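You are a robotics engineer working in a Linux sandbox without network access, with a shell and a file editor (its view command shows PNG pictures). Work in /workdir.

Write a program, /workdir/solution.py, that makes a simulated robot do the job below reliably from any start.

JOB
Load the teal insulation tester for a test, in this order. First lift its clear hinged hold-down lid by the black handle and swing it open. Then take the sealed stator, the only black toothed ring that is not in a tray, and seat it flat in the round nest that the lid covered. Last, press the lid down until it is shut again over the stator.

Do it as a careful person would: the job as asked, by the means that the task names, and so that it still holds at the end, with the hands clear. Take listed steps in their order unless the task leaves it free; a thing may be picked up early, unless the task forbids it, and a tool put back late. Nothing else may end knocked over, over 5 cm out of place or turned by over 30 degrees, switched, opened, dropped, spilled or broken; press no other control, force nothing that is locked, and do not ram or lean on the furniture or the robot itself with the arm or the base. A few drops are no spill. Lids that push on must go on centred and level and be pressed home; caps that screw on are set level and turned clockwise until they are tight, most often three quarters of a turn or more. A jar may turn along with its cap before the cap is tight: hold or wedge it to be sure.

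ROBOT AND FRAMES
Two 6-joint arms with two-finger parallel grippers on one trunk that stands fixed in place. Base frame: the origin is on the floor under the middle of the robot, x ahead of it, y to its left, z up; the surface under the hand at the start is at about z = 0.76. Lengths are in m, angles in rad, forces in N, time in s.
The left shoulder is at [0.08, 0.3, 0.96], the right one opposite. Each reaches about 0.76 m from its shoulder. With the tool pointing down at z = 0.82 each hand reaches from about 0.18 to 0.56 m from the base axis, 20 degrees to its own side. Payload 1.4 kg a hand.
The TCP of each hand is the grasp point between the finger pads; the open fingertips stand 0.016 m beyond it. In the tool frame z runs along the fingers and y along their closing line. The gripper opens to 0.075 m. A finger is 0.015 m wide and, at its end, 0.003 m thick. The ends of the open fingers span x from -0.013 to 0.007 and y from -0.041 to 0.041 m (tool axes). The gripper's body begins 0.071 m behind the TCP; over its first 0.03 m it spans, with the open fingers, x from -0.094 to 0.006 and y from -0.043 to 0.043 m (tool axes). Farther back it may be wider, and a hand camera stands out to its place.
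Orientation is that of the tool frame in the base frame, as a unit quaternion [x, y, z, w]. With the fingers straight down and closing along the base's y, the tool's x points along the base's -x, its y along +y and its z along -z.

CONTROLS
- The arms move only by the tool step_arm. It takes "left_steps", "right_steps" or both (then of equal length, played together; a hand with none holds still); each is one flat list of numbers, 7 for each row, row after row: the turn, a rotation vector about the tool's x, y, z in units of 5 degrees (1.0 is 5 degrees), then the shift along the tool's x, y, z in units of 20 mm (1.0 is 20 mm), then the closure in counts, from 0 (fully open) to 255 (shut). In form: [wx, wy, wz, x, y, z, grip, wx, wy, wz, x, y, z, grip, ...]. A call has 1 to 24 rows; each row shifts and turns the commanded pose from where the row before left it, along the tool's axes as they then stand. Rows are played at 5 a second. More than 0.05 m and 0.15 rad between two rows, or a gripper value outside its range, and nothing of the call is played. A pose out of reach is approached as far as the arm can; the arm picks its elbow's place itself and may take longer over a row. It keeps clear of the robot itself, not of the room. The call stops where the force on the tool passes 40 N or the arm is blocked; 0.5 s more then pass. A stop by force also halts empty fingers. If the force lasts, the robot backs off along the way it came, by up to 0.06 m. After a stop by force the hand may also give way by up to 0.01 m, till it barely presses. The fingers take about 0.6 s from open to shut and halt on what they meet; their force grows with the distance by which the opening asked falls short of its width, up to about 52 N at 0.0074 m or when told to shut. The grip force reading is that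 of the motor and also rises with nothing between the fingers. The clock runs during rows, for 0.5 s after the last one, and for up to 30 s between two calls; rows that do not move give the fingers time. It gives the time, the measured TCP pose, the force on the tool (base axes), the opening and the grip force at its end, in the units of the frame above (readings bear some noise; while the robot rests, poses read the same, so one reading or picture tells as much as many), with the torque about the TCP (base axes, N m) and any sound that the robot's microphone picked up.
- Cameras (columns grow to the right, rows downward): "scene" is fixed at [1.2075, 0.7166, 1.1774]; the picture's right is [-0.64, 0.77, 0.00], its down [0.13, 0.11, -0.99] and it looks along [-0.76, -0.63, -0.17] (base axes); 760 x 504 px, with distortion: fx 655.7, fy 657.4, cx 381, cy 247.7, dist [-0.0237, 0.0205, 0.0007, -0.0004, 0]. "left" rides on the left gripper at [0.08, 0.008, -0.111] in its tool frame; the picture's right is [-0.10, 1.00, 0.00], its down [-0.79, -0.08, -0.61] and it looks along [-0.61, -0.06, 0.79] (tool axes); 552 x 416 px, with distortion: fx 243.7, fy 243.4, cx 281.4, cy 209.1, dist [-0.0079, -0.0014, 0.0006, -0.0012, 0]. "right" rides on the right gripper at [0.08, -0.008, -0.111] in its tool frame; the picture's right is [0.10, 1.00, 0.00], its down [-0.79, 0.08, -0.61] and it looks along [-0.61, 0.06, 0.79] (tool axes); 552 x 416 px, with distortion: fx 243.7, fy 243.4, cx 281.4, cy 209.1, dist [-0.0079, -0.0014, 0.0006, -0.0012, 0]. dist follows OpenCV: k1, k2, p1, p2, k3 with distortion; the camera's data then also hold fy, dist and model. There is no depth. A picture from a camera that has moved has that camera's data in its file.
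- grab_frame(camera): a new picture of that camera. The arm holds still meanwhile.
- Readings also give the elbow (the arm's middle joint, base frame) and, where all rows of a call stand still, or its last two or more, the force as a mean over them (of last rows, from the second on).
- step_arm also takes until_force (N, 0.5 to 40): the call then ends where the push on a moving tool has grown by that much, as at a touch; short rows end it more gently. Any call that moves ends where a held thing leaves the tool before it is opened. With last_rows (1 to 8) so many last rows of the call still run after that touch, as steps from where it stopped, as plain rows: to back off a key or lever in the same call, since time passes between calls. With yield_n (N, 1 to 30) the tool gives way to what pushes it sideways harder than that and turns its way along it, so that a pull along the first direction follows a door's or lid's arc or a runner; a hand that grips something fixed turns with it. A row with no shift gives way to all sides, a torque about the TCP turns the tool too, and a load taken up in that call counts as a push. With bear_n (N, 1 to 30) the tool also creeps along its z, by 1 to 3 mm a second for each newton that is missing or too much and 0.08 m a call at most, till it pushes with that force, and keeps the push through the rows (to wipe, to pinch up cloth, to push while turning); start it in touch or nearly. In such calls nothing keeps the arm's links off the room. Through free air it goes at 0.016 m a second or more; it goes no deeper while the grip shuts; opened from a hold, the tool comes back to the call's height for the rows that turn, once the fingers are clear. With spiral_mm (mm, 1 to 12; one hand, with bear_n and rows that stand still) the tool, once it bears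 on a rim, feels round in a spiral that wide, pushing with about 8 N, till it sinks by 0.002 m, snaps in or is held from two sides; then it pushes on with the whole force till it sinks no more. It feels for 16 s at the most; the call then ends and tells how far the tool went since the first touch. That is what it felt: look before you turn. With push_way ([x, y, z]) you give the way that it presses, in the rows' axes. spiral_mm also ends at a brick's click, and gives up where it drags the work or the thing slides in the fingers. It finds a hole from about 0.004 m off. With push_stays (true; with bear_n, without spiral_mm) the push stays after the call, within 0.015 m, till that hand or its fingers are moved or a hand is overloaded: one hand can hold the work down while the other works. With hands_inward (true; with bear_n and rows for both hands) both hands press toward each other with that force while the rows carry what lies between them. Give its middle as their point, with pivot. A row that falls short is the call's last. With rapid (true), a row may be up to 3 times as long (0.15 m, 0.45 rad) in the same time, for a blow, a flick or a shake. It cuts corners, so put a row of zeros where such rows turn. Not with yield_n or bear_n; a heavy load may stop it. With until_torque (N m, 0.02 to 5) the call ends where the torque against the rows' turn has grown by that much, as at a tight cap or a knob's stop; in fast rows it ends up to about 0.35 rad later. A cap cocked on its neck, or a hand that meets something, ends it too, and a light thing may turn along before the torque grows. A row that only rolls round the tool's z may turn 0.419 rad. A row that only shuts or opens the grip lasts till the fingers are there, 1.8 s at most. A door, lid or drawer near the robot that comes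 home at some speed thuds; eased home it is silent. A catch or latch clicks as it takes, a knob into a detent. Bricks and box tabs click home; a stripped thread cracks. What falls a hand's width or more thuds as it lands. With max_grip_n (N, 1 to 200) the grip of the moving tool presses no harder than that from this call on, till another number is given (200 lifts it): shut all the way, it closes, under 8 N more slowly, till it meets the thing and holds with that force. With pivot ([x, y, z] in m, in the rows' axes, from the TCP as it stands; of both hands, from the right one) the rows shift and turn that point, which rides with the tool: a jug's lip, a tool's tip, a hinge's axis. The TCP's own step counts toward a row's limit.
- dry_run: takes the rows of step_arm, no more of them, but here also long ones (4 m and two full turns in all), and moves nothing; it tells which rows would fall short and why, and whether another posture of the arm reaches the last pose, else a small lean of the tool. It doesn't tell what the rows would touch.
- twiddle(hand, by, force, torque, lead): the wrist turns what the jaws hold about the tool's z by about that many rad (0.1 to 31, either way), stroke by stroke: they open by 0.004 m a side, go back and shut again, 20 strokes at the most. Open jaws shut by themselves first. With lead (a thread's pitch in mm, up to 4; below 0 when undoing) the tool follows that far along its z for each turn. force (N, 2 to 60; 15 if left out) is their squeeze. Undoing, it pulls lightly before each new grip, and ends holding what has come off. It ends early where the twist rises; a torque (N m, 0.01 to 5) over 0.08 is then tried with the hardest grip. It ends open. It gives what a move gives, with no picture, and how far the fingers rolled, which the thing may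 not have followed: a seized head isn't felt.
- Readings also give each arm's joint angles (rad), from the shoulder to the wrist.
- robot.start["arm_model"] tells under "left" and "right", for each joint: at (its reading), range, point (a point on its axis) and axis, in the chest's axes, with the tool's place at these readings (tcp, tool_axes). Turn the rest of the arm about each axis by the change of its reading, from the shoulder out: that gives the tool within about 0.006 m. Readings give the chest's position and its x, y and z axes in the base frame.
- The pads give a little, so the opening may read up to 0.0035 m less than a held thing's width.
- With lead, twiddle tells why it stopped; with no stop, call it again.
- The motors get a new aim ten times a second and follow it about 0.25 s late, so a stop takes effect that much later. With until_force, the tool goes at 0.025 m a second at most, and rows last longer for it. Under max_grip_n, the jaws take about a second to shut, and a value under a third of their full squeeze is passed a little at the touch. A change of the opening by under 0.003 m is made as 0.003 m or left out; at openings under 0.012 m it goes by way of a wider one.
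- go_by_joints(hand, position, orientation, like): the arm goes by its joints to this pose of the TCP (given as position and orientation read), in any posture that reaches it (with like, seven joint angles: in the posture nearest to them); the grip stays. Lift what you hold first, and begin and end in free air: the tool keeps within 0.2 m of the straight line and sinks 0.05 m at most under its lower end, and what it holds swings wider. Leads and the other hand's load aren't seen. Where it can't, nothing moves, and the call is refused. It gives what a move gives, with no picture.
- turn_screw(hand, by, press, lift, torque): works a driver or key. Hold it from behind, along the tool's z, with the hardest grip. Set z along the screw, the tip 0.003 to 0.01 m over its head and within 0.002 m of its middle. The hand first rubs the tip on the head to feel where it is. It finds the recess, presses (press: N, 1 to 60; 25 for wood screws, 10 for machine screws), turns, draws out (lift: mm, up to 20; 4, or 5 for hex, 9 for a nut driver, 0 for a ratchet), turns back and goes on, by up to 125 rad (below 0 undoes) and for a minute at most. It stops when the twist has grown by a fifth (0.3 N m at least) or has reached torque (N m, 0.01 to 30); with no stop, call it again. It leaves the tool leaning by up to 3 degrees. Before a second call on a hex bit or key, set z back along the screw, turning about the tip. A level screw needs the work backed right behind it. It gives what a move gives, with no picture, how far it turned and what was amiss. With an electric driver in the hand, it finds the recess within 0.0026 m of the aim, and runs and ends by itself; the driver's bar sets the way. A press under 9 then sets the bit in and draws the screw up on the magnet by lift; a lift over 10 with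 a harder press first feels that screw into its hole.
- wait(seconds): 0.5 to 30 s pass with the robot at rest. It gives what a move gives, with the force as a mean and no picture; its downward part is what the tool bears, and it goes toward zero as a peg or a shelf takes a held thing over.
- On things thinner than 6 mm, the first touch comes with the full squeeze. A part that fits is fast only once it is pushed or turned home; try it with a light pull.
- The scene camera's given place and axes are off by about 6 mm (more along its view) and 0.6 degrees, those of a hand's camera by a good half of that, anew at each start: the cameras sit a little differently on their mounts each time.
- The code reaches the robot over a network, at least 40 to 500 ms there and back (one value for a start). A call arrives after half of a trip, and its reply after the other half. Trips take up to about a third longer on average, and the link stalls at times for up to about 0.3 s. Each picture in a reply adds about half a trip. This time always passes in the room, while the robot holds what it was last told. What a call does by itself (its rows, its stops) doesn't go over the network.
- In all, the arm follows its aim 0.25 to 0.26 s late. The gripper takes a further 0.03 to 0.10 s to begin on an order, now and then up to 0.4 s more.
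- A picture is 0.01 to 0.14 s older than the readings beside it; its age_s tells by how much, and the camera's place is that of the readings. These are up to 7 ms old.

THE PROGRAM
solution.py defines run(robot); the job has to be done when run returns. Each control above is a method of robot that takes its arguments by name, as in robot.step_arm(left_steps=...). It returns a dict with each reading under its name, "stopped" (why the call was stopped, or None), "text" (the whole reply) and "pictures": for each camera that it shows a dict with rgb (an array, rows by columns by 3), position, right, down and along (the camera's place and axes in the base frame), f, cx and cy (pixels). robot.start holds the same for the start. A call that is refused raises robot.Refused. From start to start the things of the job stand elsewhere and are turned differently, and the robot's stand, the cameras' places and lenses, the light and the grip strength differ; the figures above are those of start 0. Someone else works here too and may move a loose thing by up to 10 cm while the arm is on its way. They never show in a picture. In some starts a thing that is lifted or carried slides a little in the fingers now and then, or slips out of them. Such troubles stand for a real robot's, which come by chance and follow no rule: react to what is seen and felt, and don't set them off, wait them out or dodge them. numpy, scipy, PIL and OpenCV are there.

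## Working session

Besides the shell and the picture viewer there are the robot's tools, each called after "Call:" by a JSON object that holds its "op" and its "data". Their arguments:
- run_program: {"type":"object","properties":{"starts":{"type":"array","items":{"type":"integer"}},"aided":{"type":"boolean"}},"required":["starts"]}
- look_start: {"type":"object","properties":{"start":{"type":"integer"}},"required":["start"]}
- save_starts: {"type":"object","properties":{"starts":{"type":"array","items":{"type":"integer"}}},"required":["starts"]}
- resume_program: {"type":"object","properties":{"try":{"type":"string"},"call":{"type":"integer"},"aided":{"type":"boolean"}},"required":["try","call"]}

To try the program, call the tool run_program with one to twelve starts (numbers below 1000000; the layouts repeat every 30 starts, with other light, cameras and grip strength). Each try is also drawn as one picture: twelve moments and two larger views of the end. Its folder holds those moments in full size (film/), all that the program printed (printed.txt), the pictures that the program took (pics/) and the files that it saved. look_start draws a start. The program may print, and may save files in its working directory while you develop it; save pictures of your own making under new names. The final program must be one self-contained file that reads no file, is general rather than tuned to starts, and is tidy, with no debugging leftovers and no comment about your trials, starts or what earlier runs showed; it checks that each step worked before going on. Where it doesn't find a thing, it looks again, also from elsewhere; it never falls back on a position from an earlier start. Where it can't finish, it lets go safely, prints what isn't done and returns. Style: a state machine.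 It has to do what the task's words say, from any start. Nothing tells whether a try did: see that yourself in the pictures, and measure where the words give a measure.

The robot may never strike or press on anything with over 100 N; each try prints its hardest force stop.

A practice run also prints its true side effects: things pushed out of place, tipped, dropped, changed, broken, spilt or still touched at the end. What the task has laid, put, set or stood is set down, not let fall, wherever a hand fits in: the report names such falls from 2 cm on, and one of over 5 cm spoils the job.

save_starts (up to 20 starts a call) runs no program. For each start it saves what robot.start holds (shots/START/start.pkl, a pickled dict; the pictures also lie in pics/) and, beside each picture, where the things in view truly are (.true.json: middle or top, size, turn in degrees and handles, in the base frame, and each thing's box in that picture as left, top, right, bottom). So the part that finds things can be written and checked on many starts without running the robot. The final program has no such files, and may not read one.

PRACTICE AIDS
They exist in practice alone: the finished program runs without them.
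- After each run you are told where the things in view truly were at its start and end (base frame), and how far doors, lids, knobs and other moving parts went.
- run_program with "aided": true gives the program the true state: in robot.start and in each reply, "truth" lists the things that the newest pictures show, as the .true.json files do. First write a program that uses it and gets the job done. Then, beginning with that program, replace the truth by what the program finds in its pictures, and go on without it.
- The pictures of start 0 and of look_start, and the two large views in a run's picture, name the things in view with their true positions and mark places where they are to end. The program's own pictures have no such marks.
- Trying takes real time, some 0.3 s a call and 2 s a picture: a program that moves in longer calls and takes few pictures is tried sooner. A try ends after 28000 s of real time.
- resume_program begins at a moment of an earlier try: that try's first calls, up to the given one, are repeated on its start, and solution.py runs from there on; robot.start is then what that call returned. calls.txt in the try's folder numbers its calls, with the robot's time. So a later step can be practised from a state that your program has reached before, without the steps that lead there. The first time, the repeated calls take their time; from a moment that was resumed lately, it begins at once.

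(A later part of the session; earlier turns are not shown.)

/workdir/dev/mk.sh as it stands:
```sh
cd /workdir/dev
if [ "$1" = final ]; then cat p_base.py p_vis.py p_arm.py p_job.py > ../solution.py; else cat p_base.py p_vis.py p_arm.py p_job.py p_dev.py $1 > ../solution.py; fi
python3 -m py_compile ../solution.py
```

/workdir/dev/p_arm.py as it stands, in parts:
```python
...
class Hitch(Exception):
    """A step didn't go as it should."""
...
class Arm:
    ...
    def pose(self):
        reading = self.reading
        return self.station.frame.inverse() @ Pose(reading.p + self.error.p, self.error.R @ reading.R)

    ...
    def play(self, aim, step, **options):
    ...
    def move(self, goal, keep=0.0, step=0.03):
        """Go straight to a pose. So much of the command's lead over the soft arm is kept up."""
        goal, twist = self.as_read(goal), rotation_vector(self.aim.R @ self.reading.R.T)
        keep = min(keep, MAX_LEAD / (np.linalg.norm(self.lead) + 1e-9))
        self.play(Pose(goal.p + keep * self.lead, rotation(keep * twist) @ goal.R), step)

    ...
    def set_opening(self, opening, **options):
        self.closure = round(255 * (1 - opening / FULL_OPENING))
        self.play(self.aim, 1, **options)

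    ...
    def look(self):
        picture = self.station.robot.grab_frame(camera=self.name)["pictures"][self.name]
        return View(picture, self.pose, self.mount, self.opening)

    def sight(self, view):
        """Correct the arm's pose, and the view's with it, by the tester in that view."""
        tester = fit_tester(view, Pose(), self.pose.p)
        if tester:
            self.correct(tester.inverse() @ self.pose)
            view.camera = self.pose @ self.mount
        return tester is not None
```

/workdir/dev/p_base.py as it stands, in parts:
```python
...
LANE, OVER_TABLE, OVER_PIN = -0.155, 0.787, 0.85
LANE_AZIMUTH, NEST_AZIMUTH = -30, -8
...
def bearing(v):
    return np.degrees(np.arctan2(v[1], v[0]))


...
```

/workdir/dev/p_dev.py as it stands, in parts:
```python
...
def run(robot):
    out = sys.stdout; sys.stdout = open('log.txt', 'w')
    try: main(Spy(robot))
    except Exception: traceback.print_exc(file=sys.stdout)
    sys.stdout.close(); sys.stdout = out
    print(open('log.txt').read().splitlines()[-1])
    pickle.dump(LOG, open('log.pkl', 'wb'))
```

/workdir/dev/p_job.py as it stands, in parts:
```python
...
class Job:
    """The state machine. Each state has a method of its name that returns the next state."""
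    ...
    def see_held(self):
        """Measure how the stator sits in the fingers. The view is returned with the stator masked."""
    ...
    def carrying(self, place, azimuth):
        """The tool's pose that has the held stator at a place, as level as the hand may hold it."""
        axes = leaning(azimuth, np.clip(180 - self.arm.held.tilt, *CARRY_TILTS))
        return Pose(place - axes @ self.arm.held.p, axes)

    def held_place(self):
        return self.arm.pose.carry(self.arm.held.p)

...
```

```bash
cd /workdir/runs/017_start15; grep -n "== GRASP_STATOR" log.txt; awk '/== GRASP_STATOR/{c++} c==1' log.txt | sed -n 18,75p | cut -c1-220
```

```text
93:== GRASP_STATOR
176:== GRASP_STATOR
grasp_stator:965 l t88 k1 pos [-189.6 -201.8  786.4] err [-1.8  2.  -2.6] [ 0.8  0.4 -0.1] lead [ 2.3 -2.  -4.9] w 0.0436 0.0 F [-2  4  2] 
grasp_stator:965 l t89 k1 pos [-186.4 -206.9  783.3] err [-0.4 -1.1 -0.3] [-0.3  0.1 -0.2] lead [ 2.7 -0.8 -4.6] w 0.0436 0.1 F [-1  2  2] 
grasp_stator:966 l t90 k1 pos [-185.4 -206.9  779. ] err [-0.8  0.5 -0.1] [ 0.1  0.2 -0.1] lead [ 3.5 -1.3 -4.5] w 0.0436 0.1 F [-2  3  2] 
   look#8 follow_stato:827  LID 94.9 ST [-203. -226.  760.] yaw 40.0 tilt 0
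      fit stator [31  9 32] 0.59 [-199.5 -228.3  754.5] tilt 1.4 yaw 40.8
      fit stator [30 12 28] 0.57 [-199.5 -228.7  754.4] tilt 1.3 yaw 40.6
grasp_stator:972 opening 0 -> 0.0296 51.8 pos [-184.6 -207.8  779.4] 
grasp_stator:974 l t93 k1 pos [-184.6 -207.5  780.2] err [  0.8  -0.6 -10.8] [0.1 0.1 0.2] lead [1.9 0.2 5.9] w 0.0296 52.4 F [ 1 -3 -4] 
grasp_stator:974 l t94 k1 pos [-192.2 -196.   784.3] err [ -6.8  10.9 -14.7] [ 2.7  1.9 -0. ] lead [  8.7 -10.7  20.6] w 0.0296 51.8 F [ 4 -6 -6] 
grasp_stator:974 l t95 k1 pos [-188.1 -202.4  802.9] err [-2.7  4.5 -4.1] [ 1.   0.4 -0.3] lead [ 11.4 -15.2  24.7] w 0.0296 52.1 F [-1  0 -5] 
   look#9 see_held:836  LID 94.9 ST [-206. -220.  782.] yaw 39.0 tilt 1
      fit stator [27  7 33] 0.55 [-202.7 -222.6  777.5] tilt 2.6 yaw 40.5
      fit stator [27 10 34] 0.58 [-202.8 -222.9  777.7] tilt 2.1 yaw 40.4
      fit stator [23  9 35] 0.56 [-203.1 -222.3  777.7] tilt 2.4 yaw 40.4
      fit stator [20  3 21] 0.39 [-200.4 -222.2  782.6] tilt 7.8 yaw 43.2
== SEAT_STATOR
   !! step_arm {'stopped in row 9 (left hand)': 'the held thing left the tool; the commanded pose is now the measured one'}
SEAT_STATOR: the left arm was stopped: stopped in row 9 (left hand): the held thing left the tool; the commanded pose is now the measured one
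withdraw:775     l t100 k0.0 pos [-153.8  -53.7  825.3] err [ 0.  -0.1  0. ] [0. 0. 0.] lead [0.  0.1 0. ] w 0.0 37.3 F [0 0 0] 
withdraw:777     opening 0.011 -> 0.011 0.0 pos [-153.9  -53.8  825.3] 
attempt:753      l t102 k0.0 pos [-173.2  -38.5  876.9] err [ 3.6 -2.1 -1.1] [-0.2 -0.3 -0.3] lead [-3.6  2.1  1.1] w 0.011 0.1 F [ 3 -3 -2] 
withdraw:780     l t103 k0.0 pos [-174.3  -36.5  913.3] err [-1.1  2.  -6.7] [ 0.4  0.5 -0. ] lead [ 1.1 -2.   6.7] w 0.011 0.1 F [ 0  0 -4] 
== CHECK_SEAT
inspections:787  l t105 k0.0 pos [-151.4   34.8  958.4] err [-1.4 -0.2 -6.6] [ 0.3  0.8 -1.1] lead [1.4 0.2 6.6] w 0.011 0.1 F [ 2 -2 -2] 
inspections:788  opening 0.075 -> 0.075 0.1 pos [-151.5   35.1  960.1] 
   look#10 inspections:789  LID 94.9 ST [-170. -104.  760.] yaw 16.0 tilt 0
      fit tester [50 17 46 40 34] 0.67 [ -1.6   2.3 799.8] tilt 1.3 yaw 1.3
      sight True error [-13.3  10.3   9.9] [-4.3 -2.9 -0. ]
      fit stator [9 1 6] 0.11 [ -3.   -5.  813.5] tilt 0.4 yaw 25.6
      fit stator [10  2  6] 0.12 [ -2.4  -5.  813.4] tilt 0.7 yaw 20.0
inspections:787  l t108 k0.0 pos [-146.6   72.4  991.1] err [ 3.4 -2.6  1.1] [-0.4 -0.5  0.2] lead [-3.4  2.6 -1.1] w 0.075 0.1 F [ 6 -4  1] 
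inspections:788  opening 0.075 -> 0.075 0.1 pos [-147.4   72.4  990.3] 
   look#11 inspections:789  LID 94.9 ST [-170. -104.  760.] yaw 16.0 tilt 0
      fit tester [53 19 28 48 33] 0.76 [ -2.9  -3.3 808.9] tilt 0.6 yaw 360.0
      sight True error [-12.   12.4  12.3] [-3.9 -3.4 -0. ]
      fit stator [19  0  7] 0.18 [  6.   -1.3 815.3] tilt 3.8 yaw 24.3
      fit stator [16  1  1] 0.13 [  3.5  -3.3 816.6] tilt 4.0 yaw 19.2
inspections:787  l t111 k0.0 pos [-150.4   -5.1  945.3] err [-0.4 -0.1  0.3] [-0.2  0.1 -0.6] lead [ 0.4  0.1 -0.3] w 0.075 0.1 F [-4  6 -1] 
inspections:788  opening 0.075 -> 0.075 0.1 pos [-149.9   -5.6  945.5] 
   look#12 inspections:789  LID 94.9 ST [-170. -104.  760.] yaw 16.0 tilt 0
      fit tester [54 18 50 70 35] 0.76 [  3.    2.6 820.5] tilt 1.2 yaw 359.6
      sight True error [-12.9  10.6   6.3] [-4.8 -2.5  0.4]
      fit stator [7 0 6] 0.09 [ -4.3  -2.1 812.8] tilt 0.5 yaw 40.2
      fit stator [7 0 5] 0.08 [ -4.8   2.7 812.7] tilt 1.5 yaw 0.8
== FIND_STATOR
find_stator:944  opening 0.075 -> 0.075 0.1 pos [-150.8   -7.5  939.6] 
find_stator:946  l t116 k0.0 pos [-249.2  -66.7  961.4] err [1.3 1.3 1.4] [-0.2 -0.3  0.6] lead [-1.3 -1.3 -1.4] w 0.075 0.1 F [-3  3 -2] 
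   look#13 find_stator:947  LID 94.9 ST [-170. -104.  760.] yaw 16.0 tilt 0
      fit tester [54  7 35 11 18] 0.8 [  2.8  -3.6 820.6] tilt 1.0 yaw 359.0
      sight True error [-12.1   9.5   1.8] [-4.6 -1.5  1.4]
      fit stator [10 11  4] 0.17 [-262.8 -454.2  758. ] tilt 0.5 yaw 35.9
      fit stator [13  9  7] 0.19 [-263.5 -453.2  758.2] tilt 1.1 yaw 31.8
      fit stator [50 30 19] 0.7 [-170.1 -103.5  759.3] tilt 2.3 yaw 15.9
      fit stator [48 31 18] 0.69 [-170.  -103.5  759.3] tilt 2.4 yaw 15.7
      fit stator [6 0 0] 0.07 [-431.  -169.1  761.1] tilt 0.2 yaw 0.0
      fit stator [3 0 0] 0.03 [-430.4 -173.   762.3] tilt 0.5 yaw 4.9
      fit stator [ 7  9 11] 0.18 [111.2 -79.7 816.8] tilt 3.9 yaw 32.4
      fit stator [ 9  9 11] 0.2 [111.5 -79.6 817.5] tilt 3.0 yaw 34.2
```

```bash
cd /workdir/runs/017_start13; awk '/== GRASP_STATOR/{c++} c==1' log.txt | sed -n 1,95p | cut -c1-200
```

```text
== GRASP_STATOR
grasp_stator:956 opening 0.045 -> 0.045 0.1 pos [-247.2  -60.8  966.7] 
grasp_stator:957 l t82 k0.0 pos [-253.5 -120.1  906.7] err [ 0.1 -0.3 -0.3] [ 0.2  0.2 -0.3] lead [-0.1  0.3  0.3] w 0.045 0.0 F [ 3 -4  1] 
grasp_stator:958 l t83 k0.0 pos [-250.6 -122.7  844.3] err [0.3 0.1 6.4] [-0.7 -0.3 -0.1] lead [-0.3 -0.1 -6.4] w 0.045 0.0 F [0 0 4] 
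   look#6 follow_stato:827  LID 95.0 ST [-251. -161.  760.] yaw 40.0 tilt 0
      fit stator [38 27 24] 0.61 [-250.8 -159.5  763.4] tilt 1.2 yaw 40.6
      fit stator [42 29 28] 0.68 [-250.9 -159.2  763.6] tilt 1.5 yaw 40.5
grasp_stator:960 l t85 k1 pos [-247.9 -125.4  824.9] err [-1.4 -0.8 -0.8] [ 0.6  0.1 -0.1] lead [ 1.1  0.7 -5.6] w 0.045 0.1 F [ 1 -2  1] 
grasp_stator:961 l t86 k1 pos [-243.8 -127.6  813.7] err [-0.6  0.9 -1.1] [-0.1  0.2  0.1] lead [ 1.7 -0.2 -4.5] w 0.045 0.1 F [-3  4  4] 
   look#7 follow_stato:827  LID 95.0 ST [-251. -161.  760.] yaw 40.0 tilt 0
      fit stator [46 23 29] 0.68 [-250.6 -159.7  764. ] tilt 1.1 yaw 40.6
      fit stator [39 29 33] 0.7 [-250.6 -159.7  764.1] tilt 1.0 yaw 40.5
grasp_stator:963 l t87 k1 pos [-242.2 -129.5  806. ] err [-1.1  1.6 -2.9] [0.4 0.4 0.1] lead [ 2.8 -1.7 -1.6] w 0.045 0.0 F [-2  4  2] 
grasp_stator:963 l t88 k1 pos [-241.2 -131.8  808.1] err [-0.1 -0.7 -0.8] [-0.  0.  0.] lead [ 2.9 -1.  -0.8] w 0.045 0.0 F [0 2 1] 
grasp_stator:965 l t89 k1 pos [-239.4 -133.   805.4] err [-0.   0.1  1.9] [ 0.  -0.1  0.2] lead [ 2.9 -1.1 -2.7] w 0.045 0.0 F [-1  3  2] 
grasp_stator:965 l t90 k1 pos [-239.2 -134.3  797.6] err [-1.5  0.7 -0.5] [0.1 0.  0. ] lead [ 4.5 -1.8 -2.2] w 0.045 0.1 F [0 2 2] 
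grasp_stator:965 l t91 k1 pos [-236.1 -137.3  792.3] err [-0.1 -0.3 -0.4] [ 0.1 -0.1  0.1] lead [ 4.6 -1.5 -1.8] w 0.045 0.0 F [-3  3  1] 
grasp_stator:966 l t92 k1 pos [-233.5 -138.8  789.2] err [ 1.  -0.1  1. ] [-0.4 -0.1 -0.3] lead [ 3.6 -1.4 -2.8] w 0.045 0.2 F [-2  4  1] 
   look#8 follow_stato:827  LID 95.0 ST [-251. -161.  760.] yaw 40.0 tilt 0
      fit stator [31 10 30] 0.59 [-250.9 -159.5  764. ] tilt 1.1 yaw 40.9
      fit stator [32  8 32] 0.59 [-251.1 -159.6  764. ] tilt 1.1 yaw 40.5
grasp_stator:972 opening 0 -> 0.0283 55.6 pos [-232.2 -140.4  790.8] 
grasp_stator:974 l t95 k1 pos [-233.6 -138.3  791.4] err [-0.1  0.5 -9.8] [ 0.4  0.2 -0. ] lead [ 2.4 -0.3  5.4] w 0.0283 55.2 F [ 0 -1 -4] 
grasp_stator:974 l t96 k1 pos [-240.1 -127.5  797.2] err [ -6.6  11.3 -12. ] [ 3.1  1.8 -0.3] lead [  9.  -11.6  17.4] w 0.0283 55.3 F [ 2 -2 -6] 
grasp_stator:974 l t97 k1 pos [-233.3 -135.7  813.6] err [ 0.2  3.1 -3.6] [ 0.7  0.1 -0. ] lead [  8.8 -14.7  21. ] w 0.0283 55.2 F [ 1 -4 -4] 
   look#9 see_held:836  LID 95.0 ST [-249. -159.  782.] yaw 2.0 tilt 0
      fit stator [29  8 29] 0.58 [-247.9 -156.4  787. ] tilt 2.1 yaw 2.2
      fit stator [31 10 31] 0.64 [-247.8 -156.7  787. ] tilt 2.0 yaw 2.2
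      fit stator [35  7 31] 0.64 [-247.9 -156.4  787. ] tilt 2.2 yaw 2.2
      fit stator [19  3 16] 0.37 [-249.  -156.7  791.9] tilt 5.9 yaw 0.7
== SEAT_STATOR
seat_stator:985  l t101 k0.7 pos [-154.5   21.   812.1] err [-5.7 -3.9 -1.1] [-0.5  1.3  0.3] lead [11.9 -6.4 15.8] w 0.0283 55.0 F [ 5 -5 -6] 
   look#10 see_held:836  LID 95.0 ST [-163.  -10.  783.] yaw 22.0 tilt 2
      fit stator [30  9 31] 0.63 [-160.3   -5.2  785.9] tilt 0.3 yaw 22.3
      fit stator [31  9 27] 0.6 [-160.1   -4.8  786. ] tilt 0.2 yaw 23.0
      fit stator [30  8 26] 0.58 [-160.4   -5.1  786. ] tilt 0.2 yaw 22.3
      fit stator [16  3 30] 0.47 [-162.2   -4.3  790.7] tilt 5.4 yaw 21.5
seat_stator:987  l t103 k1 pos [-143.2   26.4  873.3] err [ 1.2  0.6 -3.3] [-0.2  0.3  0.2] lead [10.7 -7.  19.1] w 0.0283 55.3 F [ 0  0 -7] 
seat_stator:990  l t105 k1 pos [-79.1  24.  884.1] err [ 0.4 -2.   7.5] [-0.5 -1.  -0.9] lead [10.3 -5.  11.6] w 0.0283 55.5 F [-4  3 -3] 
   look#11 see_held:836  LID 95.0 ST [-78.  -8. 856.] yaw 43.0 tilt 3
      fit stator [25  9 29] 0.56 [-75.2  -2.1 858.2] tilt 1.2 yaw 43.0
      fit stator [27  9 31] 0.6 [-75.   -1.8 858. ] tilt 1.1 yaw 43.5
      fit stator [32  8 28] 0.61 [-75.3  -1.8 857.9] tilt 1.0 yaw 43.3
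      fit stator [13  5 11] 0.28 [-71.8  -2.3 862.3] tilt 11.4 yaw 43.8
      fit tester [31 17 54 25  8] 0.61 [  2.5   8.6 815.7] tilt 1.3 yaw 0.6
      sight True error [ 5.  -4.8 -6.8] [0.  2.3 1. ]
seat_stator:992  l t107 k1 pos [-64.7  24.4 873.7] err [-0.8 -1.2  0.2] [-0.3  0.3  0.4] lead [11.1 -3.8 11.4] w 0.0283 54.6 F [-3  1 -3] 
seat_stator:994  l t108 k1 pos [ -4.4  26.3 871.6] err [-0.5  0.7  0.1] [-0.3 -0.2  0.3] lead [11.5 -4.5 11.3] w 0.0283 54.9 F [-8  4 -3] 
   look#12 see_held:836  LID 95.0 ST [ -2.  -1. 845.] yaw 0.0 tilt 2
      fit stator [28  7 26] 0.55 [  0.1   0.3 845.2] tilt 1.2 yaw 44.3
      fit stator [25  8 27] 0.54 [  0.6   0.3 845.2] tilt 1.2 yaw 44.6
      fit stator [25  7 27] 0.54 [  0.    0.2 845.2] tilt 1.3 yaw 44.1
      fit stator [26  7 27] 0.53 [  0.7   1.1 845.2] tilt 1.5 yaw 0.7
      fit tester [38  6 25  6 27] 0.63 [  0.6   1.4 812.4] tilt 0.3 yaw 0.1
      sight True error [ 4.6 -5.9 -7.4] [-0.2  2.4  0.8]
seat_stator:994  l t110 k1 pos [ -3.8  25.2 864.8] err [ 0.3 -0.6 -0.7] [ 0.   0.2 -0.1] lead [11.3 -3.9 12. ] w 0.0283 55.0 F [-9  4 -2] 
   look#13 see_held:836  LID 95.0 ST [ -1.  -1. 839.] yaw 44.0 tilt 2
      fit stator [27  8 24] 0.54 [  0.7  -0.9 838.1] tilt 1.2 yaw 43.7
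      fit stator [28  6 24] 0.53 [  0.7  -0.8 838.1] tilt 1.1 yaw 43.8
      fit stator [28  6 26] 0.55 [  0.5  -0.7 838.1] tilt 1.1 yaw 43.9
      fit stator [24 10 26] 0.54 [  0.9  -0.7 838.1] tilt 1.1 yaw 44.2
      fit tester [38  6 27  3 27] 0.77 [ -0.2   0.1 812. ] tilt 0.1 yaw 0.1
      sight True error [ 4.7 -6.  -7.4] [-0.2  2.3  0.7]
lower:861        l t112 k1 pos [ -3.5  25.4 862.2] err [ 0.9 -0.5  3.4] [ 0.1  0.3 -0.1] lead [10.4 -3.4  8.6] w 0.0283 54.7 F [ 0  1 -1] 
lower:861        l t113 k1 pos [ -2.7  25.4 858.1] err [ 1.7 -0.5  2. ] [ 0.1 -0.1  0. ] lead [ 8.7 -2.9  6.6] w 0.0283 55.1 F [ 0 -1  0] 
lower:861        l t114 k1 pos [ -4.4  27.  851.4] err [-0.   1.1 -0.7] [0.1 0.  0. ] lead [ 8.7 -4.   7.3] w 0.0283 54.9 F [ 0 -1  2] 
lower:861        l t115 k1 pos [ -3.7  26.  846.1] err [0.7 0.1 0.4] [-0.2 -0.3 -0.1] lead [ 8.1 -4.   6.8] w 0.0281 53.6 F [ 1 -1  1] 
   look#14 see_held:836  LID 95.0 ST [  0.   0. 820.] yaw 1.0 tilt 5
      fit stator [28 12 23] 0.57 [  1.4   0.5 819.2] tilt 3.2 yaw 0.9
      fit stator [27 13 25] 0.58 [  1.7   0.3 819.1] tilt 3.3 yaw 0.7
      fit stator [29  9 26] 0.58 [  1.4   0.5 819.1] tilt 3.1 yaw 0.8
      fit stator [30 10 23] 0.56 [  3.7  -0.1 818.7] tilt 3.9 yaw 1.2
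      fit tester [29  3 22  1 25] 0.67 [ -0.2  -0.2 812.3] tilt 0.0 yaw 0.0
      sight True error [ 4.9 -5.9 -7.6] [-0.2  2.2  0.7]
let_go:866       opening 0.04 -> 0.0398 0.1 pos [ -0.1  24.1 848.7] 
let_go:867       l t119 k0.0 pos [-22.6  27.5 887.7] err [ 0.6 -0.1 -5.2] [-0.1  0.1 -0. ] lead [-0.6  0.1  5.2] w 0.0398 0.1 F [ 2  0 -2] 
== CHECK_SEAT
inspections:787  l t120 k0.0 pos [-148.9   33.1  965.7] err [ 1.1 -1.9  0.7] [-0.4 -0.  -0.1] lead [-1.1  1.9 -0.7] w 0.0398 0.1 F [ 5 -4  1] 
inspections:788  opening 0.075 -> 0.0748 0.1 pos [-149.7   34.2  964.3] 
   look#15 inspections:789  LID 95.0 ST [  1.   1. 812.] yaw 1.0 tilt 0
      fit tester [26 18 46 37 35] 0.58 [ -2.9  -2.6 810.3] tilt 0.6 yaw 0.1
      sight True error [ 6.3 -3.4 -7.3] [-0.   1.7  0.6]
      fit stator [39 24 35] 0.65 [  2.6  -0.1 810.2] tilt 2.4 yaw 0.3
      fit stator [38 26 36] 0.67 [  2.8  -0.2 810.2] tilt 2.2 yaw 0.0
== CHECK_SHUT
inspections:787  l t123 k0.0 pos [-148.9   35.4  964.3] err [ 1.1  0.4 -0.7] [ 0.  -0.2 -0.3] lead [-1.1 -0.4  0.7] w 0.0748 0.1 F [-1  2 -1] 
inspections:788  opening 0.075 -> 0.0748 0.0 pos [-149.    35.4  964.4] 
   look#16 inspections:789  LID 95.0 ST [  1.   1. 812.] yaw 1.0 tilt 0
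      fit tester [27 19 47 45 34] 0.61 [  0.2  -1.6 811.5] tilt 0.1 yaw 359.6
      sight True error [ 5.7 -3.1 -6.9] [0.  1.6 1.1]
      lid 95.5
== DRAW_LID
draw_lid:1026    opening 0 -> 0.0 43.3 pos [-150.7   35.6  964.7] 
draw_lid:1029    l t128 k0.0 pos [  -0.9   -2.2 1027.2] err [ 0.3 -1.6  3.5] [-0.4 -0.5  0.1] lead [-0.3  1.6 -3.5] w 0.0 42.8 F [-9  5 -4] 
draw_lid:1030    l t130 k0.0 pos [  89.1   -1.7 1012.2] err [ 0.3 -1.1  6.5] [-0.3 -0.8  0.3] lead [-0.3  1.1 -6.5] w 0.0 43.4 F [-13   6  -5] 
```

```bash
cd /workdir/dev; cat > t_drop.py <<'EOF'


import os, re
print_ = print
def main(robot):
    job = Job(robot)
    m = re.search(r'start(\d+)', os.getcwd())
    n = int(m.group(1)) if m else int(abs(robot.start['left_position'][0])*1e4+abs(robot.start['left_position'][1])*1e4)
    pts = [(-0.15,0.82),(-0.15,0.85),(-0.12,0.85),(-0.10,0.85),(-0.085,0.85),(-0.07,0.85),(-0.055,0.847),(-0.04,0.846),(-0.025,0.845),(-0.012,0.845),(-0.13,0.85),(-0.095,0.85)]
    x, z = pts[n % 12]
    print('!! DROP AT', os.getcwd(), n, x, z)
    orig = job.seat_stator
    def seat():
        job.seat_stator = orig
        print('== SEAT_DROP')
        arm = job.arm
        azimuth, (x0, y, z0) = arm.side * NEST_AZIMUTH, job.held_place()
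        if x0 > LANE:
            arm.move(job.carrying((LANE, y, OVER_TABLE), bearing(arm.pose.R[:, 2])), keep=1, step=0.02)
        arm.move(job.carrying((LANE, 0, OVER_TABLE), arm.side * LANE_AZIMUTH), keep=0.7, step=0.02)
        job.see_held()
        arm.move(job.carrying((LANE + 0.005, 0, z), arm.side * LANE_AZIMUTH), keep=1, step=0.015)
        if x > -0.149:
            f = min(1, (x + 0.15) / 0.075)
            arm.move(job.carrying((min(x, -0.075), 0, z), arm.side * LANE_AZIMUTH * (1 - f) + f * azimuth), keep=1, step=0.015)
            arm.sight(job.see_held())
            arm.move(job.carrying((x, 0, z), arm.side * LANE_AZIMUTH * (1 - f) + f * azimuth), keep=1, step=0.015)
        arm.set_opening(0.04)
        arm.play(arm.aim, 1)
        arm.look()
        arm.set_opening(0)
        arm.aim = arm.reading
        raise Hitch('forced drop')
    job.seat_stator = seat
    job.run()
EOF
sh mk.sh t_drop.py
```

```text
(no output)
```

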